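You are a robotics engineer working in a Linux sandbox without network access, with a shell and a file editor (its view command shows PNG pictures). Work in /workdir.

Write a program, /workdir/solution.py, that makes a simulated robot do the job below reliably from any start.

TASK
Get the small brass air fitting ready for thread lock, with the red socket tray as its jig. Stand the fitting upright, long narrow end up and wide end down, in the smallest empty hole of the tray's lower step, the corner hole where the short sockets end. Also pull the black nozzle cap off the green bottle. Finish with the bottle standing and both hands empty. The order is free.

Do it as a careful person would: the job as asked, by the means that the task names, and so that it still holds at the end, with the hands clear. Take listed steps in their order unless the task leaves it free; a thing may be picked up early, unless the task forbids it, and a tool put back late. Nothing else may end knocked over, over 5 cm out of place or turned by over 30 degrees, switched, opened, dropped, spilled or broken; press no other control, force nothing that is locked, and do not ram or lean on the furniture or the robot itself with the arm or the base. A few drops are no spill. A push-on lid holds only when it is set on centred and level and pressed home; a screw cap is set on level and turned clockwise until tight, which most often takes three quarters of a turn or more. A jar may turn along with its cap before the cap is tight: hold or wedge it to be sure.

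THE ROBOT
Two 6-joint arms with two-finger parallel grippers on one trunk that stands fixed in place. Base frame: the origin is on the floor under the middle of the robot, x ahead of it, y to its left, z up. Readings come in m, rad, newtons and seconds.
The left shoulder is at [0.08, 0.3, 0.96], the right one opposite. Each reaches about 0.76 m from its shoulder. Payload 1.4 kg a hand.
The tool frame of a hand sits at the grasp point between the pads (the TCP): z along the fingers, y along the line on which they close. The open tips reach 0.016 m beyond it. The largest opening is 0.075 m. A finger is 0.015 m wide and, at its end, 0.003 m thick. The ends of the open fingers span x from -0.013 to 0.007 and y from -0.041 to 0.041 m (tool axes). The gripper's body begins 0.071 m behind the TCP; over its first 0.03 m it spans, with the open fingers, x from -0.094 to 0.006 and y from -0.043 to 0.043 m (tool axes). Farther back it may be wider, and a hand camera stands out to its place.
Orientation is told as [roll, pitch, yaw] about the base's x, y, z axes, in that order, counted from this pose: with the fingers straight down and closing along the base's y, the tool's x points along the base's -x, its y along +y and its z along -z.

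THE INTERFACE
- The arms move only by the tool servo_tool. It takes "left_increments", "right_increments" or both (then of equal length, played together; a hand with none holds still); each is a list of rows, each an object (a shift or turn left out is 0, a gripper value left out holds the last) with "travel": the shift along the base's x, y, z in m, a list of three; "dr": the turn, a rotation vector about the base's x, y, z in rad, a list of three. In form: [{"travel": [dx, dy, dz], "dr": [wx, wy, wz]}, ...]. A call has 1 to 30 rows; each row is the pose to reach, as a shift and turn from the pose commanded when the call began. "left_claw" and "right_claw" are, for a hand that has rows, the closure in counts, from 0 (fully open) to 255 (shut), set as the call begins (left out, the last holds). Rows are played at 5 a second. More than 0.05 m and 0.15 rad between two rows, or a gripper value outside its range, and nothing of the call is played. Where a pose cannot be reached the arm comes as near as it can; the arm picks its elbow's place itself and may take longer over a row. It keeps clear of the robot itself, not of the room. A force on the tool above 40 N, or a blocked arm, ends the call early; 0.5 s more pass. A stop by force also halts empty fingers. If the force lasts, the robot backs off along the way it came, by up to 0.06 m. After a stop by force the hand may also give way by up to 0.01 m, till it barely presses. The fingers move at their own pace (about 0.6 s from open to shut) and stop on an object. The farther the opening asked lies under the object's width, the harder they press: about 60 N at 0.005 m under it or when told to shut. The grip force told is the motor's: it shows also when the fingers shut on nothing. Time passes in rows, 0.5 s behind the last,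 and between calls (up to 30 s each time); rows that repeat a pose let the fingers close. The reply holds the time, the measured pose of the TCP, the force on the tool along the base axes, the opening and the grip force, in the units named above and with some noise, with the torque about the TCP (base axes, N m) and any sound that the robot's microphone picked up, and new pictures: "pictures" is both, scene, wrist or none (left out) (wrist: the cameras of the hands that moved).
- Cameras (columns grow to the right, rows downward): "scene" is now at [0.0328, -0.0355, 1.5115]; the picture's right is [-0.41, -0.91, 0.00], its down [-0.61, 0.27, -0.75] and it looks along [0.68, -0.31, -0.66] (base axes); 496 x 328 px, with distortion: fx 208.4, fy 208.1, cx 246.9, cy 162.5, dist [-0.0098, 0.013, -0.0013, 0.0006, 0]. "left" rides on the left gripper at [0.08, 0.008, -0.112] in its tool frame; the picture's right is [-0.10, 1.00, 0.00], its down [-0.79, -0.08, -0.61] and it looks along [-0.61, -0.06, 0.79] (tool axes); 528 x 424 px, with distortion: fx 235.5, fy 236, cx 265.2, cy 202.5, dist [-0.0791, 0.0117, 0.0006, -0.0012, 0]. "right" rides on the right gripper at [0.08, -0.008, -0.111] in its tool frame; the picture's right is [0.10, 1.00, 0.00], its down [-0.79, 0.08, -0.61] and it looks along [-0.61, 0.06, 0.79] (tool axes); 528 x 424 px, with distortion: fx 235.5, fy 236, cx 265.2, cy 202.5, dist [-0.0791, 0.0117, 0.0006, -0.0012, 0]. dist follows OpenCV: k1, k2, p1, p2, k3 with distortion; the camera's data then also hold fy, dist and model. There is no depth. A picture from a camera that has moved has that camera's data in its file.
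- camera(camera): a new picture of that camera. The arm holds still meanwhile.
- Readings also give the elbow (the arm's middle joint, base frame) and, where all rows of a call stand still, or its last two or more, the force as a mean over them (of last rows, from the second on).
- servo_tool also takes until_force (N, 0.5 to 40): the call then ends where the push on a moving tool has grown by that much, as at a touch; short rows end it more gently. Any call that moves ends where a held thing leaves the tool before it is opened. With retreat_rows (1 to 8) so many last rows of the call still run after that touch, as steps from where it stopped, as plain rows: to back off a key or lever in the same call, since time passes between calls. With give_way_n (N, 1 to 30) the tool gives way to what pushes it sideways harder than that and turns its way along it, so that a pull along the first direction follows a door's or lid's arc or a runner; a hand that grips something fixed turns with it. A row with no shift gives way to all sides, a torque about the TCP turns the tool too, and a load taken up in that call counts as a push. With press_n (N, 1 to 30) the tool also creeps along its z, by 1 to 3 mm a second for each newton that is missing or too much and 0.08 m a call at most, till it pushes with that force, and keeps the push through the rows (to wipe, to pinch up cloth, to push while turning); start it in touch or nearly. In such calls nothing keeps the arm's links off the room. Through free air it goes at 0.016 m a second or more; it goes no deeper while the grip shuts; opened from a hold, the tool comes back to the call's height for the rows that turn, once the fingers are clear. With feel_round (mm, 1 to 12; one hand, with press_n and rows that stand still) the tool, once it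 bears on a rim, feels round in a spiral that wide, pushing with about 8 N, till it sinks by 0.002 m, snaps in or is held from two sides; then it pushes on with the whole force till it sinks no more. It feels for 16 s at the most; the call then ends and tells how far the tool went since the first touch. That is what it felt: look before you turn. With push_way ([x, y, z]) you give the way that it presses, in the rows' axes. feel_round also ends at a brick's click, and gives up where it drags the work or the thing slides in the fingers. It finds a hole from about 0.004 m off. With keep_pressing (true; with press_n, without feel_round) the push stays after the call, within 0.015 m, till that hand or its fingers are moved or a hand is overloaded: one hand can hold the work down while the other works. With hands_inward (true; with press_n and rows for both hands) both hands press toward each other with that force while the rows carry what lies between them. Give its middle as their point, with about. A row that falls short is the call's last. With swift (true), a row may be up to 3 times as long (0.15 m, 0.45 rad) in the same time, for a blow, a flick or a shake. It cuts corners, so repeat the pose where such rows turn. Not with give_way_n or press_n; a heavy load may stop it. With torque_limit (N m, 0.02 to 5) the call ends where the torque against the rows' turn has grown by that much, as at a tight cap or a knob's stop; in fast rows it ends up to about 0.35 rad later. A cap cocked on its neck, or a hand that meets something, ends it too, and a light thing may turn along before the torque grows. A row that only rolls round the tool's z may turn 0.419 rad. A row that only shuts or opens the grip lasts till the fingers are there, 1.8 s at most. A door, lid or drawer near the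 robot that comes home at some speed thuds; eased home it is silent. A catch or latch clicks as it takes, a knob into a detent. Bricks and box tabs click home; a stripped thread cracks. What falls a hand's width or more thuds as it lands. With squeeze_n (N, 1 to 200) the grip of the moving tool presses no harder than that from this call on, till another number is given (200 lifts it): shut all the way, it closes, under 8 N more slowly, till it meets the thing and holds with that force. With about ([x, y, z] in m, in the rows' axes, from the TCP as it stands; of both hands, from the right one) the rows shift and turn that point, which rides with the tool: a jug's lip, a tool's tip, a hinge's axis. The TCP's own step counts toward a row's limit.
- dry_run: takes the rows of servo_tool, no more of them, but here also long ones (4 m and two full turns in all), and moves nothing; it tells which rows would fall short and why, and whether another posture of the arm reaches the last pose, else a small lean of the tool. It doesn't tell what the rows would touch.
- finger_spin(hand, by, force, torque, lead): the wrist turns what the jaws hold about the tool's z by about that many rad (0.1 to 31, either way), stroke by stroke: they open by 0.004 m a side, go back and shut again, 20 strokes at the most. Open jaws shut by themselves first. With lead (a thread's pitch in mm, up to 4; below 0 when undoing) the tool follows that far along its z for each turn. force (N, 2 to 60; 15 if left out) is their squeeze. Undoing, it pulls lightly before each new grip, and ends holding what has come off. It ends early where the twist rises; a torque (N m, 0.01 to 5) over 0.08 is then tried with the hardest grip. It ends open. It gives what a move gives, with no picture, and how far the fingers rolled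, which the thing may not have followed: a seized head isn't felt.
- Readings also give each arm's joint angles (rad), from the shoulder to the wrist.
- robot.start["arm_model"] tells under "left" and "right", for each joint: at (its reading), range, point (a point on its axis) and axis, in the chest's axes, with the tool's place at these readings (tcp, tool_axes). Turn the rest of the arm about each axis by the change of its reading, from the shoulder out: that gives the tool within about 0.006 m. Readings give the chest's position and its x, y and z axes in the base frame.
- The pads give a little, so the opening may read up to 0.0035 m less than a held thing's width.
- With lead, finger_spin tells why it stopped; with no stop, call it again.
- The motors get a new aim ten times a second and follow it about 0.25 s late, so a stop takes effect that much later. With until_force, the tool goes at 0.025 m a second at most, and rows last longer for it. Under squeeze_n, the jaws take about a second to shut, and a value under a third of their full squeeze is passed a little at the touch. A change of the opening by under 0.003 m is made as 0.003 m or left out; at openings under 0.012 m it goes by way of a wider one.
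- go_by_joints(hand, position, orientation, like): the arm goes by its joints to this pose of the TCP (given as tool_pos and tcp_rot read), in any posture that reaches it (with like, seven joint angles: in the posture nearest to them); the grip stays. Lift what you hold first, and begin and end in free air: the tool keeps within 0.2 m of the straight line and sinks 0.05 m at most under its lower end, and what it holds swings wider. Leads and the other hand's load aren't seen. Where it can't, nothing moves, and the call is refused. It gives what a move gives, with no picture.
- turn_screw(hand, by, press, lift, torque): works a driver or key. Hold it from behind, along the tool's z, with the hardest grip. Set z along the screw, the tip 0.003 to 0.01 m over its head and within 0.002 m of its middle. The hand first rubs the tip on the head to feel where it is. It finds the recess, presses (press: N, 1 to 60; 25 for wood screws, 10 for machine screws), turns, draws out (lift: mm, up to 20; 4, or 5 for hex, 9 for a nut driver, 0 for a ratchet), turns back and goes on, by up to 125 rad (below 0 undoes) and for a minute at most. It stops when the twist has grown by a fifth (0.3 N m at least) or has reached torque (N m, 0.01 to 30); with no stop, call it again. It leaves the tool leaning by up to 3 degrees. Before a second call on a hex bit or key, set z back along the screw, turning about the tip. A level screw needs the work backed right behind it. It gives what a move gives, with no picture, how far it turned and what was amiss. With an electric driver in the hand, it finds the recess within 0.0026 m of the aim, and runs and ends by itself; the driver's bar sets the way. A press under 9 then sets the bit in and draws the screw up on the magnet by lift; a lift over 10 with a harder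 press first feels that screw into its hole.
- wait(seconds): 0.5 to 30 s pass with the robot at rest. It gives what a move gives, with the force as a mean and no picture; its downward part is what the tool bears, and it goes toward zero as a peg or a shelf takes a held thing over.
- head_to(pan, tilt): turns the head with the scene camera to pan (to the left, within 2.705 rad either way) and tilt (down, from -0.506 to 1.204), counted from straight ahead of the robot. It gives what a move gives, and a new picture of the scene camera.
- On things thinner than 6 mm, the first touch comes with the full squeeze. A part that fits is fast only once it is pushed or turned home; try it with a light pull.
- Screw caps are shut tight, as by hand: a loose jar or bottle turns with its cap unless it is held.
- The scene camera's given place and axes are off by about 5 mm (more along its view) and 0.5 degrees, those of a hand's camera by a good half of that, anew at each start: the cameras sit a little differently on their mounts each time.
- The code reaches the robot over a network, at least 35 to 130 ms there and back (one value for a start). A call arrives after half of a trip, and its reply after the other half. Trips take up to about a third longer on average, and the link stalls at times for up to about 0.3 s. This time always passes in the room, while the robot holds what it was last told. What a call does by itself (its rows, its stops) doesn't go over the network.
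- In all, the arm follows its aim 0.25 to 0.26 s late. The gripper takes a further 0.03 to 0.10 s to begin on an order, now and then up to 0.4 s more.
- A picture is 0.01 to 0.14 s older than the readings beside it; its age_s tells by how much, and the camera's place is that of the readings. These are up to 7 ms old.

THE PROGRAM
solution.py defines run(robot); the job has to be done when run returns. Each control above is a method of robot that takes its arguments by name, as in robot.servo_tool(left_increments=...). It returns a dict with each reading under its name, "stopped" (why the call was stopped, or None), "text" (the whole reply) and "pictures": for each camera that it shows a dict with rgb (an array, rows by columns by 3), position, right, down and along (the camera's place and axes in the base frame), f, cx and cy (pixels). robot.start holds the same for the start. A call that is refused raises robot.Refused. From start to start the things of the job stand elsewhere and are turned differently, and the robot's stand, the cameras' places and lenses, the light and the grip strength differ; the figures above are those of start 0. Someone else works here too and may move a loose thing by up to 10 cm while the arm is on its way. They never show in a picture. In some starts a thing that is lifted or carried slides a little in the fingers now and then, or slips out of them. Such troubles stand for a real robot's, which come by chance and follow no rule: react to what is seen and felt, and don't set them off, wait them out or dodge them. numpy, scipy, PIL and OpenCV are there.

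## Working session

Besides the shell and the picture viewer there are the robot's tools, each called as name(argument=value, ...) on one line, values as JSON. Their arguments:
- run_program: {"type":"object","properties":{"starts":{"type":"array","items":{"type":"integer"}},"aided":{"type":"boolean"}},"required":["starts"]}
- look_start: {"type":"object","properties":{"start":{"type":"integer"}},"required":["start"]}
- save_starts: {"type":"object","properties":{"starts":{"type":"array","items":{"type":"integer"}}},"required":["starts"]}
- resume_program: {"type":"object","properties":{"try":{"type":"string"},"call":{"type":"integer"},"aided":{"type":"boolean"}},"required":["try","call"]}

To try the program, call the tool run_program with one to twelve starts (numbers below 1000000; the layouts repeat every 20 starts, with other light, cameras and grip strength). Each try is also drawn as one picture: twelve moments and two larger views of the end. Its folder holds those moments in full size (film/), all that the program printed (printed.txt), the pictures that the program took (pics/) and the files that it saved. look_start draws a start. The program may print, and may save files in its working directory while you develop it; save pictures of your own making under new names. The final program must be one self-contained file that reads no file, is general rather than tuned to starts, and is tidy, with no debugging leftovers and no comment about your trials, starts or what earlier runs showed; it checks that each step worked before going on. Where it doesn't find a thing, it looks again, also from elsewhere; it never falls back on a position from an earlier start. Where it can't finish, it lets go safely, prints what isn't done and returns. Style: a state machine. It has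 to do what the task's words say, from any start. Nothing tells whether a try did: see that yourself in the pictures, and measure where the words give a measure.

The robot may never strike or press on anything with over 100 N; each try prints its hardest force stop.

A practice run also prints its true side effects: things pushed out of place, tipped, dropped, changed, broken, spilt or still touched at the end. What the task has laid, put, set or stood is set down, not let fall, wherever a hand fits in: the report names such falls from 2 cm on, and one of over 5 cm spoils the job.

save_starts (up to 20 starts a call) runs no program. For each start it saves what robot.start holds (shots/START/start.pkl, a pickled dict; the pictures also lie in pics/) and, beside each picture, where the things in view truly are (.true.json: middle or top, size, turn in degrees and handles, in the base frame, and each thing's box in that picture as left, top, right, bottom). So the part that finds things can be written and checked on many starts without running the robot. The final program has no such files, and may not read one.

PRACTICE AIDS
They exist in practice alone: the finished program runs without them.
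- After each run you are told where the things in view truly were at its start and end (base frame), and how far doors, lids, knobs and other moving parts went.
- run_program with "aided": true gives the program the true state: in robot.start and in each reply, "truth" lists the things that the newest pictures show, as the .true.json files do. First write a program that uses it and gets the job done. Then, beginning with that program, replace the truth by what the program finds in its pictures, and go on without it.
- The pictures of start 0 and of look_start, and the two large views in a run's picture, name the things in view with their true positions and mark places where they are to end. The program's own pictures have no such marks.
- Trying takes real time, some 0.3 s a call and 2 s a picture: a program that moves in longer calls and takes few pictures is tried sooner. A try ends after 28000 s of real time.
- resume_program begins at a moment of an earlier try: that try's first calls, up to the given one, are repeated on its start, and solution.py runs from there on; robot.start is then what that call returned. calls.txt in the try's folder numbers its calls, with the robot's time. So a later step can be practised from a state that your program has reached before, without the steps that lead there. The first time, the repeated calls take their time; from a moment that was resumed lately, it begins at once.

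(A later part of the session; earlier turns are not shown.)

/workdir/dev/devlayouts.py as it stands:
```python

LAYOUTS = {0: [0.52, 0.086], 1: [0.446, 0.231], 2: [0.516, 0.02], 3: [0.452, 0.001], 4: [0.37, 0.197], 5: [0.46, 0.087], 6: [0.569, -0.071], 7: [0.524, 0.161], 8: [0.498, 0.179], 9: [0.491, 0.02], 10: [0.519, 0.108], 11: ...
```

```bash
sed -n 1000,1433p /workdir/solution.py
```

```text
        """From the head the fitting is too small to be matched, so a speck of its colour near the tray has to do."""
        eye = camera.eye_for(self.belief.mean, picture)
        brass = specks(brassiness(picture.rgb), (picture.focal[0] * 32 * MM / (eye.origin[2] - BENCH_Z)) ** 2)
        found = search_upright(picture, eye, brass, np.arange(3, 24, 5) * MM, 16 * MM, 45 * MM, 2.5 * MM)
        found.sort(key=lambda speck: 0.5 * np.linalg.norm(speck[1] - self.tray.pose.origin[:2]) - speck[0])
        self.fitting.shape = FITTING
        for score, place in found[:3]:
            self.fitting.stand(place, 0, 12 * MM, 0)
            if score > 0.3 and (camera is self.head or self.accept(self.match_fitting(camera, picture), 0.75)):
                return True
        self.fitting.forget()
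        return False

    def spot_bottle(self, camera, picture):
        """Where the bottle is not seen, the place where it last stood remains one to keep clear of."""
        def locate():
            eye, heights = camera.eye_for(self.belief.mean, picture), np.arange(10, 91, 20) * MM
            found = search_upright(picture, eye, greenness(picture.rgb), heights, 45 * MM, 0.19, 5 * MM)
            behind = [place + 12 * MM * unit(place - eye.origin[:2]) for score, place in found[:3] if score > 0.25]
            return any(self.accept(self.match_bottle(camera, picture, place), 0.5) for place in behind)

        return self.bottle.relocated(locate)

    def glance(self):
        """A look from the head at what may have been moved into the way."""
        picture = self.head.picture_toward(*self.HEAD_VIEWS[0])
        self.spot_tray(self.head, picture)
        self.spot_bottle(self.head, picture)

    def nozzle_bare(self, hand, picture):
        """Whether the nozzle is at each level about as white as the collar under it, so that no cap covers it."""
        def whiteness(points):
            eye = hand.eye_for(self.belief.mean, picture)
            return seen_at(picture, eye, picture.rgb.min(-1), self.bottle.pose(CAP_SEAT + points))

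        levels = np.array([box((-1.5, 0, 1.5), (-1.5, 0, 1.5), [z]) for z in np.arange(3, 17, 1.5)])
        return whiteness(levels).max(1).min() > 0.6 * np.quantile(whiteness(ring(12, -5)), 0.8)

    def approaches(self, hand, poses_at, opening, obstacles, preferred):
        """The azimuths from which a hand reaches some poses, each with a cost that grows as room gets tight."""
        fingers = finger_shape(opening)
        points = skin(fingers.parts + fingers.clutter + WRIST)
        costs = {}
        for turn in np.arange(-56, 57, 7) * DEG:
            poses = poses_at(preferred + turn)
            if all(map(hand.reaches, poses)):
                room = clearance(np.vstack([pose(points) for pose in poses]), obstacles)
                costs[preferred + turn] = turn ** 2 + (max(30 * MM - room, 0) / (15 * MM)) ** 2
        return costs

    def best_approach(self, hand, poses_at, opening, obstacles, preferred):
        costs = self.approaches(hand, poses_at, opening, obstacles, preferred)
        return min(costs, key=costs.get, default=preferred)


# ---------------------------------------------------------------- the job

class State(Enum):
    FIND_FITTING = auto()
    REACH_FITTING = auto()
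    GRIP_FITTING = auto()
    CARRY_FITTING = auto()
    INSERT_FITTING = auto()
    PUT_FITTING_BACK = auto()
    RELEASE_FITTING = auto()
    CHECK_FITTING = auto()
    FIND_BOTTLE = auto()
    LOOK_AT_BOTTLE = auto()
    PLAN_HANDS = auto()
    HOLD_BOTTLE = auto()
    FETCH_BOTTLE = auto()
    NIP_CAP = auto()
    PULL_CAP = auto()
    SET_CAP_DOWN = auto()
    CHECK_NOZZLE = auto()
    RELEASE_BOTTLE = auto()
    CHECK_BOTTLE = auto()
    DONE = auto()


class Job(Scene):
    """The state machine. Each state is the method of its name, which returns the next state."""

    MOST_SEARCHES = 6
    AIMS_BEYOND = np.array([0, -1, 1.5, -3, 3.5]) * MM
    PINCH = np.array([-1, 0, 10.5]) * MM
    PINCH_OPENING = 30 * MM
    NIP = np.array([-1, 0, 8]) * MM
    NIP_OPENING, NIP_TILT, LOOSE_CAP_RISE = 23 * MM, 50 * DEG, 10 * MM
    HOLD_Z, HOLD_TILT, HOLD_SHORT = 80 * MM, 74 * DEG, 3 * MM
    WITHIN_REACH, FETCHING_COST = np.array([0.4, 0, BENCH_Z]), 2.5

    def __init__(self, robot):
        super().__init__(robot)
        self.visits = Counter()
        self.open_goals = {"fitting": "the fitting does not stand in the hole", "cap": "the cap is not off the bottle",
                           "bottle": "the bottle was not seen standing"}
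        self.tilt = self.pick_azimuth = self.place_azimuth = self.pick_place = None
        self.holder = self.puller = self.hold_azimuth = self.pull_azimuth = None
        self.cap_loose = False

    def run(self):
        state = State.FIND_FITTING
        while state is not State.DONE:
            self.visits[state] += 1
            state = getattr(self, state.name.lower())()
        self.park()
        print("Not done: " + "; ".join(self.open_goals.values()) + "." if self.open_goals else "Done.")

    def finds(self, spot, state):
        """Every failed step leads back to a search. Their number is limited, and some later ones begin elsewhere."""
        visit = self.visits[state]
        return visit <= self.MOST_SEARCHES and self.search(spot, hands_first=visit > 2 and visit % 2 == 1)

    def standing(self, thing, foot, axes):
        """The tool's pose, near these axes, that has the held thing upright with its foot at this point."""
        axis = axes @ thing.in_hand.axes[:, 2]
        righting = rotation(unit(np.cross(axis, UP)) * np.arccos(np.clip(axis @ UP, -1, 1)))
        return placing(thing.in_hand.origin, foot, righting @ axes)

    def set_down(self, thing, place, axes):
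        """Lowers a held thing till the soft arm lightly leans it on the bench. Tells whether it was still held."""
        hand = thing.holder
        hand.go(self.standing(thing, place + 14 * MM * UP, axes), pace=15 * MM)
        held = self.sees_held(thing)
        if held:
            hand.hoist(thing.in_hand.origin, BENCH_Z - 1.5 * MM)
        thing.pass_to(None)
        return held

    # -------- the fitting

    def pinching(self, azimuth, tilt, above=0.0, back=0.0):
        target = self.fitting.pose(FITTING_GRIP) + above * UP - back * heading(azimuth)
        return placing(self.PINCH, target, tool_axes(tilt, azimuth))

    def over_hole(self, height, back=0.0):
        foot = self.tray.pose.origin + height * UP - back * heading(self.place_azimuth)
        return self.standing(self.fitting, foot, tool_axes(self.tilt, self.place_azimuth))

    def toward_fitting(self):
        return self.right.arm.azimuth_to(self.fitting.pose.origin)

    def find_fitting(self):
        if not self.finds(self.spot_fitting, State.FIND_FITTING):
            return State.FIND_BOTTLE
        self.glance()
        return State.REACH_FITTING

    def reach_fitting(self):
        hand = self.right

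        def overview(azimuth):
            return [self.pinching(azimuth, 33 * DEG, 0.11, 0.06)]

        for _ in range(3):
            azimuth = self.best_approach(hand, overview, FULL_OPENING, self.bottle.bulk(), self.toward_fitting())
            hand.go(*overview(azimuth), rest=2)
            picture = self.picture(hand)
            if self.accept(self.match_fitting(hand, picture), 0.7):
                break
            if not self.spot_fitting(hand, picture):
                return State.FIND_FITTING
        self.glance()
        self.plan_fitting(self.toward_fitting())
        for above, tilt in ((60 * MM, self.tilt - 8 * DEG), (25 * MM, self.tilt)):
            hand.go(self.pinching(self.pick_azimuth, tilt, above), rest=2, opening=self.PINCH_OPENING)
            if not self.accept(self.match_fitting(hand, self.picture(hand)), 0.7):
                return State.FIND_FITTING
        return State.GRIP_FITTING

    def plan_fitting(self, radial):
        """The fitting stays upright, so one tilt has to serve at both ends: the steepest that leaves the elbow bent."""
        def at_hole(azimuth):
            return [placing(self.PINCH, self.tray.pose(50 * MM * UP), tool_axes(self.tilt, azimuth))]

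        def at_fitting(azimuth):
            return [self.pinching(azimuth, self.tilt, above) for above in (0, 30 * MM)]

        hand, facing = self.right, self.tray.yaw + 20 * DEG
        for self.tilt in np.arange(35, 54) * DEG:
            if all(hand.reaches(pose, 0.75) for pose in at_hole(facing) + at_fitting(radial)):
                break
        self.pick_azimuth = self.best_approach(hand, at_fitting, self.PINCH_OPENING, self.bottle.bulk(), radial)
        self.place_azimuth = self.best_approach(hand, at_hole, 16 * MM, self.bottle.bulk(), facing)

    def grip_fitting(self):
        hand, fitting = self.right, self.fitting
        hand.go(self.pinching(self.pick_azimuth, self.tilt, 6 * MM), pace=6 * MM)
        for _ in range(4):
            hand.settle(self.pinching(self.pick_azimuth, self.tilt), 0.8 * MM, 1 * MM, self.PINCH)
            if not self.sees(hand, fitting, 0.6):
                return State.FIND_FITTING
            if np.linalg.norm(hand.pose(self.PINCH) - fitting.pose(FITTING_GRIP)) < 1.4 * MM:
                break
        hand.set_jaws(0)
        if not 5 * MM < hand.opening < 12 * MM:
            hand.set_jaws(self.PINCH_OPENING)
            return State.FIND_FITTING
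        self.pick_place, fitting.shape = fitting.pose.origin, FITTING_BASE
        fitting.pass_to(hand)
        fitting.loosen(np.array([0.2, 1, 0.2]) * MM, 1 * DEG)
        self.sees_held(fitting)
        hand.shift(26 * MM * UP, pace=10 * MM)
        return State.CARRY_FITTING if self.sees_held(fitting) else State.CHECK_FITTING

    def carry_fitting(self):
        self.right.go(self.over_hole(28 * MM, 35 * MM), pace=15 * MM)
        if not self.sees_held(self.fitting):
            return State.CHECK_FITTING
        return State.INSERT_FITTING if self.tray_in_sight else State.PUT_FITTING_BACK

    def insert_fitting(self):
        """The camera judges depth worst, so where the fitting stays on the rim the next try aims nearer or farther."""
        hand, fitting = self.right, self.fitting
        for beyond in self.AIMS_BEYOND:
            hand.go(self.over_hole(27 * MM), pace=8 * MM)
            for _ in range(4):
                if not self.sees_held(fitting):
                    return State.CHECK_FITTING
                aim = self.tray.pose(HOLE_RIM_Z * UP) + beyond * heading(self.place_azimuth)
                if hand.line_up(fitting.in_hand.origin, aim, 0.5 * MM):
                    break
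            if not self.tray_in_sight:
                break
            hand.hoist(fitting.in_hand.origin, BENCH_Z + HOLE_FLOOR_Z)
            self.tray.loosen(np.array([0.7, 0.7, 0]) * MM, np.array([0, 0, 0.2]) * DEG)
            self.picture(hand)
            if fitting.pose.origin[2] < BENCH_Z + HOLE_RIM_Z - 7 * MM:
                return State.RELEASE_FITTING
            hand.hoist(fitting.in_hand.origin, BENCH_Z + 27 * MM)
        return State.PUT_FITTING_BACK

    def put_fitting_back(self):
        self.right.go(self.over_hole(28 * MM, 35 * MM), pace=8 * MM)
        self.set_down(self.fitting, self.pick_place, tool_axes(self.tilt, self.pick_azimuth))
        self.right.let_go(self.PINCH_OPENING, 35 * MM * UP)
        return State.FIND_FITTING

    def release_fitting(self):
        self.right.let_go(17 * MM, 30 * MM * UP - 10 * MM * heading(self.place_azimuth))
        return State.CHECK_FITTING

    def check_fitting(self):
        """Seated, only the fitting's head shows, at a known height over the hole."""
        hand, fitting = self.right, self.fitting
        fitting.forget()
        hand.shift(15 * MM * UP, opening=self.PINCH_OPENING)
        for above, back in ((65 * MM, 10 * MM), (75 * MM, 40 * MM)):
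            target = self.tray.pose(above * UP) - back * heading(self.place_azimuth)
            hand.go(placing(self.PINCH, target, tool_axes(self.tilt, self.place_azimuth)), pace=15 * MM, rest=2)
            picture = self.picture(hand)
            fitting.shape = FITTING_HEAD
            seated = self.tray.pose.shifted(HOLE_FLOOR_Z * UP)
            fitting.put(seated, np.array([1, 1, 0.7]) * MM, np.array([2, 2, 0]) * DEG)
            if self.accept(self.match(hand, picture, fitting), 0.6):
                del self.open_goals["fitting"]
                return State.FIND_BOTTLE
            fitting.forget()
        return State.FIND_FITTING

    # -------- the bottle

    def viewing(self, azimuth):
        return Pose(self.bottle.pose.origin + 0.185 * UP - 0.14 * heading(azimuth), tool_axes(47 * DEG, azimuth))

    def holding(self, azimuth, back=0.0, above=0.0):
        place = self.bottle.pose.origin + (self.HOLD_Z + above) * UP - (self.HOLD_SHORT + back) * heading(azimuth)
        return Pose(place, tool_axes(self.HOLD_TILT, azimuth))

    def nipping(self, azimuth, back=0.0, above=0.0):
        above += self.cap_loose * self.LOOSE_CAP_RISE
        target = self.bottle.pose(CAP_SEAT + CAP_GRIP) + above * UP - back * heading(azimuth)
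        return placing(self.NIP, target, tool_axes(self.NIP_TILT, azimuth))

    def from_the_side(self, hand):
        return hand.arm.azimuth_to(self.bottle.pose.origin) - self.outward(hand) * 20 * DEG

    def find_bottle(self):
        return State.LOOK_AT_BOTTLE if self.finds(self.spot_bottle, State.FIND_BOTTLE) else State.DONE

    def look_at_bottle(self):
        self.right.go(self.viewing(self.from_the_side(self.right)), rest=2)
        if not self.accept(self.match_bottle(self.right, self.picture(self.right), self.bottle.pose.origin)):
            return State.FIND_BOTTLE
        self.left.go(self.viewing(self.from_the_side(self.left)), rest=2)
        return State.PLAN_HANDS if self.sees(self.left, self.bottle) else State.FIND_BOTTLE

    def plan_hands(self):
        """One hand is to hold the bottle and the other to pull, from far enough apart. Else one fetches it nearer."""
        plans = []
        for holder, puller in (self.hands, self.hands[::-1]):
            holds = self.approaches(holder, lambda a: [self.holding(a), self.holding(a, 70 * MM, 20 * MM)],
                                    FULL_OPENING, self.tray.bulk() + self.fitting.bulk(), self.from_the_side(holder))
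            pulls = self.approaches(puller, lambda a: [self.nipping(a), self.nipping(a, 0, 50 * MM)], self.NIP_OPENING,
                                    [], self.from_the_side(puller))
            for hold, hold_cost in holds.items():
                hold_cost += 0.4 * np.sin(2 * (hold - self.bottle.yaw)) ** 2
                plans.append((hold_cost + self.FETCHING_COST, holder, puller, hold, None))
                for pull, pull_cost in pulls.items():
                    crowding = max(140 * DEG - abs(wrapped(hold - pull)), 0) / (20 * DEG)
                    plans.append((hold_cost + pull_cost + crowding ** 2, holder, puller, hold, pull))
        if not plans:
            return State.FIND_BOTTLE
        _, self.holder, self.puller, self.hold_azimuth, self.pull_azimuth = min(plans, key=lambda plan: plan[0])
        if self.pull_azimuth is None:
            self.park(self.puller)
            return State.HOLD_BOTTLE
        self.puller.go(self.viewing(self.pull_azimuth), rest=2)
        return State.HOLD_BOTTLE if self.sees(self.puller, self.bottle) else State.FIND_BOTTLE

    def hold_bottle(self):
        hand, azimuth = self.holder, self.hold_azimuth
        hand.go(self.viewing(azimuth), rest=0)
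        for back, above, pace in ((90 * MM, 30 * MM, 25 * MM), (45 * MM, 8 * MM, 12 * MM)):
            hand.go(self.holding(azimuth, back, above), pace=pace, rest=2)
            if not self.sees(hand, self.bottle):
                return State.FIND_BOTTLE
        hand.go(self.holding(azimuth, 0, 3 * MM), pace=10 * MM)
        for _ in range(2):
            hand.settle(self.holding(azimuth), 1 * MM, 2 * MM)
            if not self.sees(hand, self.bottle):
                return State.FIND_BOTTLE
        hand.set_jaws(0, rest=8, squeeze_n=30)
        self.bottle.loosen(np.array([2, 2, 0]) * MM, np.array([1, 1, 10]) * DEG)
        if hand.opening < 20 * MM or not self.sees(hand, self.bottle):
            return State.RELEASE_BOTTLE
        return State.FETCH_BOTTLE if self.pull_azimuth is None else State.NIP_CAP

    def fetch_bottle(self):
        hand, bottle = self.holder, self.bottle
        place = bottle.pose.origin + 45 * MM * unit(self.WITHIN_REACH - bottle.pose.origin)
        bottle.pass_to(hand)
        hand.hoist(bottle.in_hand.origin, BENCH_Z + 10 * MM)
        self.set_down(bottle, place, hand.pose.axes)
        return State.RELEASE_BOTTLE

    def nip_cap(self):
        hand, azimuth = self.puller, self.pull_azimuth
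        hand.go(self.nipping(azimuth, 45 * MM, 20 * MM), rest=2, opening=40 * MM)
        self.sees(hand, self.bottle)
        hand.go(self.nipping(azimuth, 22 * MM, 8 * MM), pace=8 * MM, rest=2, opening=self.NIP_OPENING)
        self.sees(hand, self.bottle)
        hand.settle(self.nipping(azimuth, 18 * MM, 5 * MM), 1.5 * MM, 3 * MM, self.NIP)
        hand.shift(self.nipping(azimuth)(self.NIP) - hand.pose(self.NIP), pace=5 * MM)
        hand.settle(self.nipping(azimuth), 1 * MM, 2 * MM, self.NIP)
        self.sees(hand, self.bottle)
        hand.settle(self.nipping(azimuth), 1 * MM, 2 * MM, self.NIP)
        hand.set_jaws(0, squeeze_n=200)
        if 1.5 * MM < hand.opening < 16 * MM:
            return State.PULL_CAP
        return self.nip_failed()

    def nip_failed(self):
        self.puller.set_jaws(self.NIP_OPENING)
        return State.NIP_CAP if self.visits[State.NIP_CAP] % 2 else State.RELEASE_BOTTLE

    def pull_cap(self):
        """The puller draws up bit by bit while the holder keeps the bottle down on the bench."""
        holder, puller, cap = self.holder, self.puller, self.cap
        rise = self.cap_loose * self.LOOSE_CAP_RISE
        cap.put(self.bottle.pose.shifted(CAP_SEAT + rise * UP), 1 * MM + rise * UP, [(10 if rise else 1) * DEG] * 3)
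        cap.pass_to(puller)
        nipped, held = puller.read_pose, holder.read_pose

        def parted():
            holder.read(puller.reply)
            return (puller.read_pose.origin - nipped.origin - holder.read_pose.origin + held.origin)[2] > 15 * MM

        for step in range(24):
            if step < 6:
                holder.lean(-1.5 * UP)
            puller.shift((nipped.origin - puller.read_pose.origin) * [1, 1, 0] + 4 * MM * UP, rest=0)
            popped = "pop" in str(puller.reply.get("heard"))
            if popped or parted():
                self.cap_loose |= popped
                puller.command(Pose(nipped.origin + (66 * MM - rise) * UP, puller.commanded.axes), pace=10 * MM)
                break
        holder.command(held, pace=15 * MM)
        if not self.nozzle_bare(puller, self.picture(puller)):
            cap.forget()
            puller.command(nipped if puller.opening > 1.5 * MM else puller.read_pose, pace=10 * MM)
            return self.nip_failed()
        cap.loosen(np.array([3, 0.5, 3]) * MM, 3 * DEG)
        return State.SET_CAP_DOWN if puller.opening > 1.5 * MM else State.CHECK_NOZZLE

    def set_cap_down(self):
        """The cap goes on the free strip before the tray, on the puller's side of the bottle."""
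        hand = self.puller
        along = self.tray.pose.inverse()(self.bottle.pose.origin)[1] + self.outward(hand) * 0.14
        place = self.tray.pose([-0.16, along, 0])

        def at_place(azimuth):
            return [self.standing(self.cap, place + z * UP, tool_axes(self.NIP_TILT, azimuth)) for z in (0, 0.16)]

        obstacles = self.bottle.bulk() + self.tray.bulk() + self.holder.solids()
        azimuth = self.best_approach(hand, at_place, 35 * MM, obstacles, hand.arm.azimuth_to(place))
        hand.shift(-50 * MM * heading(self.pull_azimuth), pace=15 * MM, rest=0)
        hand.go(at_place(azimuth)[1], pace=20 * MM)
        if not (self.sees_held(self.cap) and self.set_down(self.cap, place, tool_axes(self.NIP_TILT, azimuth))):
            return State.CHECK_NOZZLE
        hand.let_go(35 * MM, 45 * MM * UP)
        self.cap.stand(self.cap.pose.origin, 0, 6 * MM, 0)
        return self.uncapped() if self.sees(hand, self.cap) else State.CHECK_NOZZLE

    def check_nozzle(self):
        """A cap that has slipped out of the fingers may have fallen back on the bottle."""
        hand = self.puller
        self.cap.forget()
        self.rise(hand)
        hand.go(self.viewing(self.pull_azimuth), rest=2, opening=40 * MM)
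        if not self.nozzle_bare(hand, self.picture(hand)):
            return self.nip_failed()
        print("The cap is off the bottle, but it was not seen standing on the bench.")
        return self.uncapped()

    def uncapped(self):
        del self.open_goals["cap"]
        self.bottle.shape = BARE_BOTTLE
        return State.RELEASE_BOTTLE

    def release_bottle(self):
        self.park(self.puller)
        self.holder.let_go(FULL_OPENING, 15 * MM * UP - 45 * MM * heading(self.hold_azimuth))
        return State.FIND_BOTTLE if "cap" in self.open_goals else State.CHECK_BOTTLE

    def check_bottle(self):
        if self.search(self.spot_bottle):
            del self.open_goals["bottle"]
        return State.DONE


def run(robot):
    Job(robot).run()
```

run_program(starts=[300010,311131,322254,333375,344496,355517,366638,377759,388866,399987,411112,422233], aided=false)

```text
start 300010: the program ran to its end; ended at 169 s after 131 calls; force stops 0; side effects: none; picture: runs/023_start300010/film.png
truly, at the start (base frame, m): brass air fitting middle [0.509, -0.212, 0.913], turned 173.0 degrees; red tray front row 1/4 hole top [0.587, -0.176, 0.904], turned -105.0 degrees; thread lock bottle middle [0.519, 0.108, 0.975], turned -169.0 degrees; nozzle cap middle [0.519, 0.108, 1.039], turned -169.0 degrees; tester hex middle [0.453, -0.788, 0.95], turned to 0.0 degrees (shut 0.0, open 60.0); red peak pointer middle [0.498, -0.767, 0.946], turned to 0.0 degrees (shut 0.0, open 62.0); grease brush middle [0.441, 0.672, 0.903], turned -82.0 degrees
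truly, at the end (base frame, m): red tray front row 1/4 hole top [0.587, -0.176, 0.904], turned -105.0 degrees; thread lock bottle middle [0.516, 0.111, 0.975], turned -169.0 degrees; grease brush middle [0.441, 0.672, 0.903], turned -82.0 degrees; tester hex middle [0.453, -0.788, 0.95], turned to 0.0 degrees (shut 0.0, open 60.0); red peak pointer middle [0.498, -0.767, 0.946], turned to 0.0 degrees (shut 0.0, open 62.0); hand ratchet middle [0.55, 0.718, 0.91], turned -90.0 degrees; nozzle cap middle [0.534, 0.25, 0.925], turned -142.0 degrees; battery pack middle [0.68, 0.599, 0.921], turned 97.0 degrees; cordless ratchet trigger middle [0.68, 0.69, 0.946], slid to -0.0 (shut 0.0, open 0.004)
truly, parts that move: tester hex turns from 0 (shut) to 60 (open) degrees: 0 at the start, 0 to 0 on the way, 0 at the end; red peak pointer turns from 0 (shut) to 62 (open) degrees: 0 at the start, 0 to 0 on the way, 0 at the end; cordless ratchet trigger slides from 0 (shut) to 4 (open) mm: -0 at the start, -0 to -0 on the way, -0 at the end
Done.

start 311131: the program ran to its end; ended at 176 s after 134 calls; force stops 0; side effects: none; picture: runs/023_start311131/film.png
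truly, at the start (base frame, m): brass air fitting middle [0.536, -0.206, 0.913], turned 138.0 degrees; red tray front row 1/4 hole top [0.637, -0.076, 0.904], turned -105.0 degrees; thread lock bottle middle [0.497, 0.274, 0.975], turned -2.0 degrees; nozzle cap middle [0.497, 0.274, 1.039], turned -2.0 degrees; short socket middle [0.643, -0.056, 0.917], turned -111.0 degrees; short socket middle [0.649, -0.036, 0.917], turned -131.0 degrees; short socket middle [0.691, 0.104, 0.918], turned -103.0 degrees; short socket middle [0.683, 0.076, 0.918], turned -105.0 degrees; short socket middle [0.675, 0.05, 0.918], turned -109.0 degrees; short socket middle [0.654, -0.016, 0.917], turned -107.0 degrees
truly, at the end (base frame, m): red tray front row 1/4 hole top [0.637, -0.076, 0.904], turned -105.0 degrees; thread lock bottle middle [0.498, 0.274, 0.975], turned -2.0 degrees; tester hex middle [0.503, -0.688, 0.95], turned to 0.0 degrees (shut 0.0, open 60.0); red peak pointer middle [0.548, -0.667, 0.946], turned to 0.0 degrees (shut 0.0, open 62.0); nozzle cap middle [0.604, 0.395, 0.925], turned 55.0 degrees; grease brush middle [0.491, 0.772, 0.903], turned -82.0 degrees
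truly, parts that move: tester hex turns from 0 (shut) to 60 (open) degrees: 0 at the start, 0 to 0 on the way, 0 at the end; red peak pointer turns from 0 (shut) to 62 (open) degrees: 0 at the start, 0 to 0 on the way, 0 at the end
Done.

start 322254: the program ran to its end; ended at 177 s after 135 calls; force stops 0; side effects: none; picture: runs/023_start322254/film.png
truly, at the start (base frame, m): brass air fitting middle [0.49, -0.328, 0.913], turned -85.0 degrees; red tray front row 1/4 hole top [0.637, -0.176, 0.904], turned -105.0 degrees; thread lock bottle middle [0.539, 0.058, 0.975], turned 2.0 degrees; nozzle cap middle [0.539, 0.058, 1.039], turned 2.0 degrees; short socket middle [0.643, -0.156, 0.917], turned -111.0 degrees; short socket middle [0.649, -0.136, 0.917], turned -131.0 degrees; short socket middle [0.654, -0.116, 0.917], turned -107.0 degrees; short socket middle [0.66, -0.095, 0.917], turned -139.0 degrees; short socket middle [0.668, -0.074, 0.918], turned -35.0 degrees; large drive adapter middle [0.743, -0.224, 0.922], turned -62.0 degrees; short socket middle [0.675, -0.05, 0.918], turned -109.0 degrees
truly, at the end (base frame, m): red tray front row 1/4 hole top [0.637, -0.176, 0.904], turned -105.0 degrees; thread lock bottle middle [0.537, 0.061, 0.975], turned 2.0 degrees; grease brush middle [0.491, 0.672, 0.903], turned -82.0 degrees; tester hex middle [0.503, -0.788, 0.95], turned to 0.0 degrees (shut 0.0, open 60.0); red peak pointer middle [0.548, -0.767, 0.946], turned to 0.0 degrees (shut 0.0, open 62.0); hand ratchet middle [0.6, 0.718, 0.91], turned -90.0 degrees; nozzle cap middle [0.57, 0.196, 0.925], turned 33.0 degrees
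truly, parts that move: tester hex turns from 0 (shut) to 60 (open) degrees: 0 at the start, 0 to 0 on the way, 0 at the end; red peak pointer turns from 0 (shut) to 62 (open) degrees: 0 at the start, 0 to 0 on the way, 0 at the end
Done.

start 333375: the program ran to its end; ended at 174 s after 137 calls; force stops 0; side effects: none; picture: runs/023_start333375/film.png
truly, at the start (base frame, m): brass air fitting middle [0.48, -0.322, 0.913], turned 84.0 degrees; red tray front row 1/4 hole top [0.587, -0.176, 0.904], turned -105.0 degrees; thread lock bottle middle [0.43, -0.038, 0.975], turned 14.0 degrees; nozzle cap middle [0.43, -0.038, 1.039], turned 14.0 degrees; tester hex middle [0.453, -0.788, 0.95], turned to 0.0 degrees (shut 0.0, open 60.0); red peak pointer middle [0.498, -0.767, 0.946], turned to 0.0 degrees (shut 0.0, open 62.0); grease brush middle [0.441, 0.672, 0.903], turned -82.0 degrees
truly, at the end (base frame, m): brass air fitting middle [0.586, -0.176, 0.917], turned 93.0 degrees; red tray front row 1/4 hole top [0.587, -0.176, 0.904], turned -105.0 degrees; thread lock bottle middle [0.428, -0.04, 0.975], turned 13.0 degrees; grease brush middle [0.441, 0.672, 0.903], turned -82.0 degrees; tester hex middle [0.453, -0.788, 0.95], turned to 0.0 degrees (shut 0.0, open 60.0); red peak pointer middle [0.498, -0.767, 0.946], turned to 0.0 degrees (shut 0.0, open 62.0); hand ratchet middle [0.55, 0.718, 0.91], turned -90.0 degrees; nozzle cap middle [0.425, -0.181, 0.925], turned -27.0 degrees; battery pack middle [0.68, 0.599, 0.921], turned 97.0 degrees; cordless ratchet trigger middle [0.68, 0.69, 0.946], slid to -0.0 (shut 0.0, open 0.004)
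truly, parts that move: tester hex turns from 0 (shut) to 60 (open) degrees: 0 at the start, 0 to 0 on the way, 0 at the end; red peak pointer turns from 0 (shut) to 62 (open) degrees: 0 at the start, 0 to 0 on the way, 0 at the end; cordless ratchet trigger slides from 0 (shut) to 4 (open) mm: -0 at the start, -0 to -0 on the way, -0 at the end
Done.

start 344496: the program ran to its end; ended at 191 s after 149 calls; force stops 0; side effects: none; picture: runs/023_start344496/film.png
truly, at the start (base frame, m): brass air fitting middle [0.533, -0.285, 0.913], turned -22.0 degrees; red tray front row 1/4 hole top [0.637, -0.126, 0.904], turned -105.0 degrees; thread lock bottle middle [0.423, 0.143, 0.975], turned -65.0 degrees; nozzle cap middle [0.423, 0.143, 1.039], turned -65.0 degrees; short socket middle [0.643, -0.106, 0.917], turned -111.0 degrees; short socket middle [0.649, -0.086, 0.917], turned -131.0 degrees; short socket middle [0.654, -0.066, 0.917], turned -107.0 degrees; short socket middle [0.66, -0.045, 0.917], turned -139.0 degrees
truly, at the end (base frame, m): brass air fitting middle [0.636, -0.126, 0.917], turned -18.0 degrees; red tray front row 1/4 hole top [0.637, -0.126, 0.904], turned -105.0 degrees; thread lock bottle middle [0.42, 0.144, 0.975], turned -82.0 degrees; tester hex middle [0.503, -0.738, 0.95], turned to 0.0 degrees (shut 0.0, open 60.0); grease brush middle [0.491, 0.722, 0.903], turned -82.0 degrees; red peak pointer middle [0.548, -0.717, 0.946], turned to 0.0 degrees (shut 0.0, open 62.0); nozzle cap middle [0.573, 0.248, 0.925], turned -50.0 degrees; hand ratchet middle [0.6, 0.768, 0.91], turned -90.0 degrees
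truly, parts that move: tester hex turns from 0 (shut) to 60 (open) degrees: 0 at the start, 0 to 0 on the way, 0 at the end; red peak pointer turns from 0 (shut) to 62 (open) degrees: 0 at the start, 0 to 0 on the way, 0 at the end
Done.

start 355517: the program ran to its end; ended at 163 s after 123 calls; force stops 0; side effects: none; picture: runs/023_start355517/film.png
truly, at the start (base frame, m): brass air fitting middle [0.512, -0.294, 0.913], turned 139.0 degrees; red tray front row 1/4 hole top [0.637, -0.226, 0.904], turned -105.0 degrees; thread lock bottle middle [0.481, 0.048, 0.975], turned 8.0 degrees; nozzle cap middle [0.481, 0.048, 1.039], turned 8.0 degrees; short socket middle [0.649, -0.186, 0.917], turned -131.0 degrees; grease brush middle [0.491, 0.622, 0.903], turned -82.0 degrees; short socket middle [0.654, -0.166, 0.917], turned -107.0 degrees; short socket middle [0.66, -0.145, 0.917], turned -139.0 degrees; short socket middle [0.668, -0.124, 0.918], turned -35.0 degrees; short socket middle [0.675, -0.1, 0.918], turned -109.0 degrees; large drive adapter middle [0.743, -0.274, 0.922], turned -62.0 degrees; short socket middle [0.683, -0.074, 0.918], turned -105.0 degrees
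truly, at the end (base frame, m): brass air fitting middle [0.637, -0.226, 0.917], turned 143.0 degrees; red tray front row 1/4 hole top [0.637, -0.226, 0.904], turned -105.0 degrees; thread lock bottle middle [0.48, 0.047, 0.975], turned 8.0 degrees; grease brush middle [0.491, 0.622, 0.903], turned -82.0 degrees; hand ratchet middle [0.6, 0.668, 0.91], turned -90.0 degrees; tester hex middle [0.503, -0.838, 0.95], turned to 0.0 degrees (shut 0.0, open 60.0); red peak pointer middle [0.548, -0.817, 0.946], turned to 0.0 degrees (shut 0.0, open 62.0); hand ratchet drive square middle [0.6, 0.76, 0.921], turned to -0.0 degrees (shut 0.0, open 360.0)
truly, parts that move: hand ratchet drive square turns from 0 (shut) to 360 (open) degrees: -0 at the start, -0 to -0 on the way, -0 at the end; tester hex turns from 0 (shut) to 60 (open) degrees: 0 at the start, 0 to 0 on the way, 0 at the end; red peak pointer turns from 0 (shut) to 62 (open) degrees: 0 at the start, 0 to 0 on the way, 0 at the end
Done.

start 366638: the program ran to its end; ended at 193 s after 151 calls; force stops 0; side effects: none; picture: runs/023_start366638/film.png
truly, at the start (base frame, m): brass air fitting middle [0.477, -0.269, 0.913], turned -41.0 degrees; red tray front row 1/4 hole top [0.587, -0.076, 0.904], turned -105.0 degrees; thread lock bottle middle [0.51, 0.229, 0.975], turned 86.0 degrees; nozzle cap middle [0.51, 0.229, 1.039], turned 86.0 degrees; tester hex middle [0.453, -0.688, 0.95], turned to 0.0 degrees (shut 0.0, open 60.0); red peak pointer middle [0.498, -0.667, 0.946], turned to 0.0 degrees (shut 0.0, open 62.0); short socket middle [0.641, 0.104, 0.918], turned -103.0 degrees; short socket middle [0.633, 0.076, 0.918], turned -105.0 degrees; short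 socket middle [0.625, 0.05, 0.918], turned -109.0 degrees; deep socket middle [0.708, 0.179, 0.935], turned 95.0 degrees; short socket middle [0.618, 0.026, 0.918], turned -35.0 degrees; deep socket middle [0.714, 0.2, 0.935], turned 15.0 degrees; deep socket middle [0.702, 0.158, 0.935], turned 25.0 degrees; deep socket middle [0.719, 0.22, 0.935], turned 45.0 degrees; socket tray middle [0.654, 0.082, 0.919], turned -105.0 degrees; deep socket middle [0.694, 0.136, 0.935], turned 65.0 degrees
truly, at the end (base frame, m): red tray front row 1/4 hole top [0.587, -0.076, 0.904], turned -105.0 degrees; thread lock bottle middle [0.508, 0.23, 0.975], turned 85.0 degrees; tester hex middle [0.453, -0.688, 0.95], turned to 0.0 degrees (shut 0.0, open 60.0); red peak pointer middle [0.498, -0.667, 0.946], turned to 0.0 degrees (shut 0.0, open 62.0); nozzle cap middle [0.548, 0.369, 0.925], turned 144.0 degrees; hand ratchet middle [0.55, 0.818, 0.91], turned -90.0 degrees
truly, parts that move: tester hex turns from 0 (shut) to 60 (open) degrees: 0 at the start, 0 to 0 on the way, 0 at the end; red peak pointer turns from 0 (shut) to 62 (open) degrees: 0 at the start, 0 to 0 on the way, 0 at the end
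Done.

start 377759: the program ran to its end; ended at 173 s after 131 calls; force stops 0; side effects: none; picture: runs/023_start377759/film.png
truly, at the start (base frame, m): brass air fitting middle [0.509, -0.253, 0.913], turned -86.0 degrees; red tray front row 1/4 hole top [0.637, -0.126, 0.904], turned -105.0 degrees; thread lock bottle middle [0.553, 0.221, 0.975], turned 53.0 degrees; nozzle cap middle [0.553, 0.221, 1.039], turned 53.0 degrees; short socket middle [0.643, -0.106, 0.917], turned -111.0 degrees; short socket middle [0.649, -0.086, 0.917], turned -131.0 degrees; short socket middle [0.654, -0.066, 0.917], turned -107.0 degrees; short socket middle [0.66, -0.045, 0.917], turned -139.0 degrees; small drive adapter middle [0.737, -0.195, 0.917], turned -64.0 degrees
truly, at the end (base frame, m): red tray front row 1/4 hole top [0.637, -0.126, 0.904], turned -105.0 degrees; thread lock bottle middle [0.552, 0.221, 0.975], turned 69.0 degrees; tester hex middle [0.503, -0.738, 0.95], turned to 0.0 degrees (shut 0.0, open 60.0); red peak pointer middle [0.548, -0.717, 0.946], turned to 0.0 degrees (shut 0.0, open 62.0); nozzle cap middle [0.599, 0.355, 0.925], turned 142.0 degrees
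truly, parts that move: tester hex turns from 0 (shut) to 60 (open) degrees: 0 at the start, 0 to 0 on the way, 0 at the end; red peak pointer turns from 0 (shut) to 62 (open) degrees: 0 at the start, 0 to 0 on the way, 0 at the end
Done.

start 388866: the program ran to its end; ended at 173 s after 135 calls; force stops 0; side effects: none; picture: runs/023_start388866/film.png
truly, at the start (base frame, m): brass air fitting middle [0.429, -0.33, 0.913], turned 138.0 degrees; red tray front row 1/4 hole top [0.637, -0.176, 0.904], turned -105.0 degrees; thread lock bottle middle [0.569, -0.071, 0.975], turned 103.0 degrees; tester hex middle [0.503, -0.788, 0.95], turned to 0.0 degrees (shut 0.0, open 60.0); red peak pointer middle [0.548, -0.767, 0.946], turned to 0.0 degrees (shut 0.0, open 62.0); grease brush middle [0.491, 0.672, 0.903], turned -82.0 degrees
truly, at the end (base frame, m): brass air fitting middle [0.636, -0.176, 0.917], turned 150.0 degrees; red tray front row 1/4 hole top [0.637, -0.176, 0.904], turned -105.0 degrees; thread lock bottle middle [0.567, -0.072, 0.975], turned 98.0 degrees; grease brush middle [0.491, 0.672, 0.903], turned -82.0 degrees; tester hex middle [0.503, -0.788, 0.95], turned to 0.0 degrees (shut 0.0, open 60.0); red peak pointer middle [0.548, -0.767, 0.946], turned to 0.0 degrees (shut 0.0, open 62.0); nozzle cap middle [0.471, -0.188, 0.925], turned 59.0 degrees; hand ratchet middle [0.6, 0.718, 0.91], turned -90.0 degrees
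truly, parts that move: tester hex turns from 0 (shut) to 60 (open) degrees: 0 at the start, 0 to 0 on the way, 0 at the end; red peak pointer turns from 0 (shut) to 62 (open) degrees: 0 at the start, 0 to 0 on the way, 0 at the end
Done.

start 399987: the program ran to its end; ended at 167 s after 127 calls; force stops 0; side effects: none; picture: runs/023_start399987/film.png
truly, at the start (base frame, m): brass air fitting middle [0.537, -0.047, 0.913], turned -104.0 degrees; red tray front row 1/4 hole top [0.587, 0.024, 0.904], turned -105.0 degrees; thread lock bottle middle [0.524, 0.161, 0.975], turned -89.0 degrees; nozzle cap middle [0.524, 0.161, 1.039], turned -89.0 degrees; tester hex middle [0.453, -0.588, 0.95], turned to 0.0 degrees (shut 0.0, open 60.0); red peak pointer middle [0.498, -0.567, 0.946], turned to 0.0 degrees (shut 0.0, open 62.0); short socket middle [0.641, 0.204, 0.918], turned -103.0 degrees; short socket middle [0.633, 0.176, 0.918], turned -105.0 degrees; short socket middle [0.625, 0.15, 0.918], turned -109.0 degrees; short socket middle [0.618, 0.126, 0.918], turned -35.0 degrees; short socket middle [0.61, 0.105, 0.917], turned -139.0 degrees; short socket middle [0.604, 0.084, 0.917], turned -107.0 degrees; socket tray middle [0.654, 0.182, 0.919], turned -105.0 degrees; short socket middle [0.599, 0.064, 0.917], turned -131.0 degrees; short socket middle [0.593, 0.044, 0.917], turned -111.0 degrees; deep socket middle [0.678, 0.185, 0.935], turned -113.0 degrees
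truly, at the end (base frame, m): brass air fitting middle [0.586, 0.023, 0.917], turned -126.0 degrees; red tray front row 1/4 hole top [0.587, 0.024, 0.904], turned -105.0 degrees; thread lock bottle middle [0.519, 0.163, 0.975], turned -93.0 degrees; tester hex middle [0.453, -0.588, 0.95], turned to 0.0 degrees (shut 0.0, open 60.0); red peak pointer middle [0.498, -0.567, 0.946], turned to 0.0 degrees (shut 0.0, open 62.0); nozzle cap middle [0.499, 0.312, 0.925], turned -43.0 degrees
truly, parts that move: tester hex turns from 0 (shut) to 60 (open) degrees: 0 at the start, 0 to 0 on the way, 0 at the end; red peak pointer turns from 0 (shut) to 62 (open) degrees: 0 at the start, 0 to 0 on the way, 0 at the end
Done.

start 411112: the program ran to its end; ended at 182 s after 141 calls; force stops 0; side effects: none; picture: runs/023_start411112/film.png
truly, at the start (base frame, m): brass air fitting middle [0.586, -0.166, 0.913], turned -64.0 degrees; red tray front row 1/4 hole top [0.687, -0.126, 0.904], turned -105.0 degrees; thread lock bottle middle [0.514, 0.14, 0.975], turned 99.0 degrees; nozzle cap middle [0.514, 0.14, 1.039], turned 99.0 degrees; short socket middle [0.693, -0.106, 0.917], turned -111.0 degrees; short socket middle [0.699, -0.086, 0.917], turned -131.0 degrees
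truly, at the end (base frame, m): red tray front row 1/4 hole top [0.687, -0.126, 0.904], turned -105.0 degrees; thread lock bottle middle [0.511, 0.141, 0.975], turned 92.0 degrees; grease brush middle [0.541, 0.722, 0.903], turned -82.0 degrees; tester hex middle [0.553, -0.738, 0.95], turned to 0.0 degrees (shut 0.0, open 60.0); red peak pointer middle [0.598, -0.717, 0.946], turned to 0.0 degrees (shut 0.0, open 62.0); nozzle cap middle [0.626, 0.256, 0.925], turned 132.0 degrees
truly, parts that move: tester hex turns from 0 (shut) to 60 (open) degrees: 0 at the start, 0 to 0 on the way, 0 at the end; red peak pointer turns from 0 (shut) to 62 (open) degrees: 0 at the start, 0 to 0 on the way, 0 at the end
Done.

start 422233: the program ran to its end; ended at 194 s after 161 calls; force stops 0; side effects: none; picture: runs/023_start422233/film.png
truly, at the start (base frame, m): red tray front row 1/4 hole top [0.687, -0.176, 0.904], turned -105.0 degrees; thread lock bottle middle [0.547, 0.112, 0.975], turned -178.0 degrees; nozzle cap middle [0.547, 0.112, 1.039], turned -178.0 degrees; short socket middle [0.693, -0.156, 0.917], turned -111.0 degrees; short socket middle [0.699, -0.136, 0.917], turned -131.0 degrees; short socket middle [0.704, -0.116, 0.917], turned -107.0 degrees; grease brush middle [0.541, 0.672, 0.903], turned -82.0 degrees
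truly, at the end (base frame, m): red tray front row 1/4 hole top [0.687, -0.176, 0.904], turned -105.0 degrees; thread lock bottle middle [0.545, 0.115, 0.975], turned -178.0 degrees; grease brush middle [0.541, 0.672, 0.903], turned -82.0 degrees; tester hex middle [0.553, -0.788, 0.95], turned to 0.0 degrees (shut 0.0, open 60.0); red peak pointer middle [0.598, -0.767, 0.946], turned to 0.0 degrees (shut 0.0, open 62.0); hand ratchet middle [0.65, 0.718, 0.91], turned -90.0 degrees
truly, parts that move: tester hex turns from 0 (shut) to 60 (open) degrees: 0 at the start, 0 to 0 on the way, 0 at the end; red peak pointer turns from 0 (shut) to 62 (open) degrees: 0 at the start, 0 to 0 on the way, 0 at the end
Done.
```

```bash
cd /workdir/dev; python3 verify.py 023; ls /workdir/runs/023_start355517 /workdir/runs/023_start355517/film; ls /workdir/runs/023_start355517/pics/*.png | tail -8;  ls /workdir/runs/023_start422233/pics/*.png | tail -8
```

```text
/workdir/runs/023_start355517:
calls.txt
film
film.png
pics
printed.txt
solution.py

/workdir/runs/023_start355517/film:
00_0s.png
01_13s.png
02_15s.png
03_22s.png
04_40s.png
05_56s.png
06_69s.png
07_86s.png
08_105s.png
09_133s.png
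10_162s.png
11_163s.png
/workdir/runs/023_start355517/pics/092_right.png
/workdir/runs/023_start355517/pics/098_right.png
/workdir/runs/023_start355517/pics/108_right.png
/workdir/runs/023_start355517/pics/111_right.png
/workdir/runs/023_start355517/pics/114_right.png
/workdir/runs/023_start355517/pics/132_right.png
/workdir/runs/023_start355517/pics/144_scene.png
/workdir/runs/023_start355517/pics/145_scene.png
/workdir/runs/023_start422233/pics/123_left.png
/workdir/runs/023_start422233/pics/129_left.png
/workdir/runs/023_start422233/pics/149_left.png
/workdir/runs/023_start422233/pics/152_left.png
/workdir/runs/023_start422233/pics/155_left.png
/workdir/runs/023_start422233/pics/175_left.png
/workdir/runs/023_start422233/pics/187_scene.png
/workdir/runs/023_start422233/pics/188_scene.png
```

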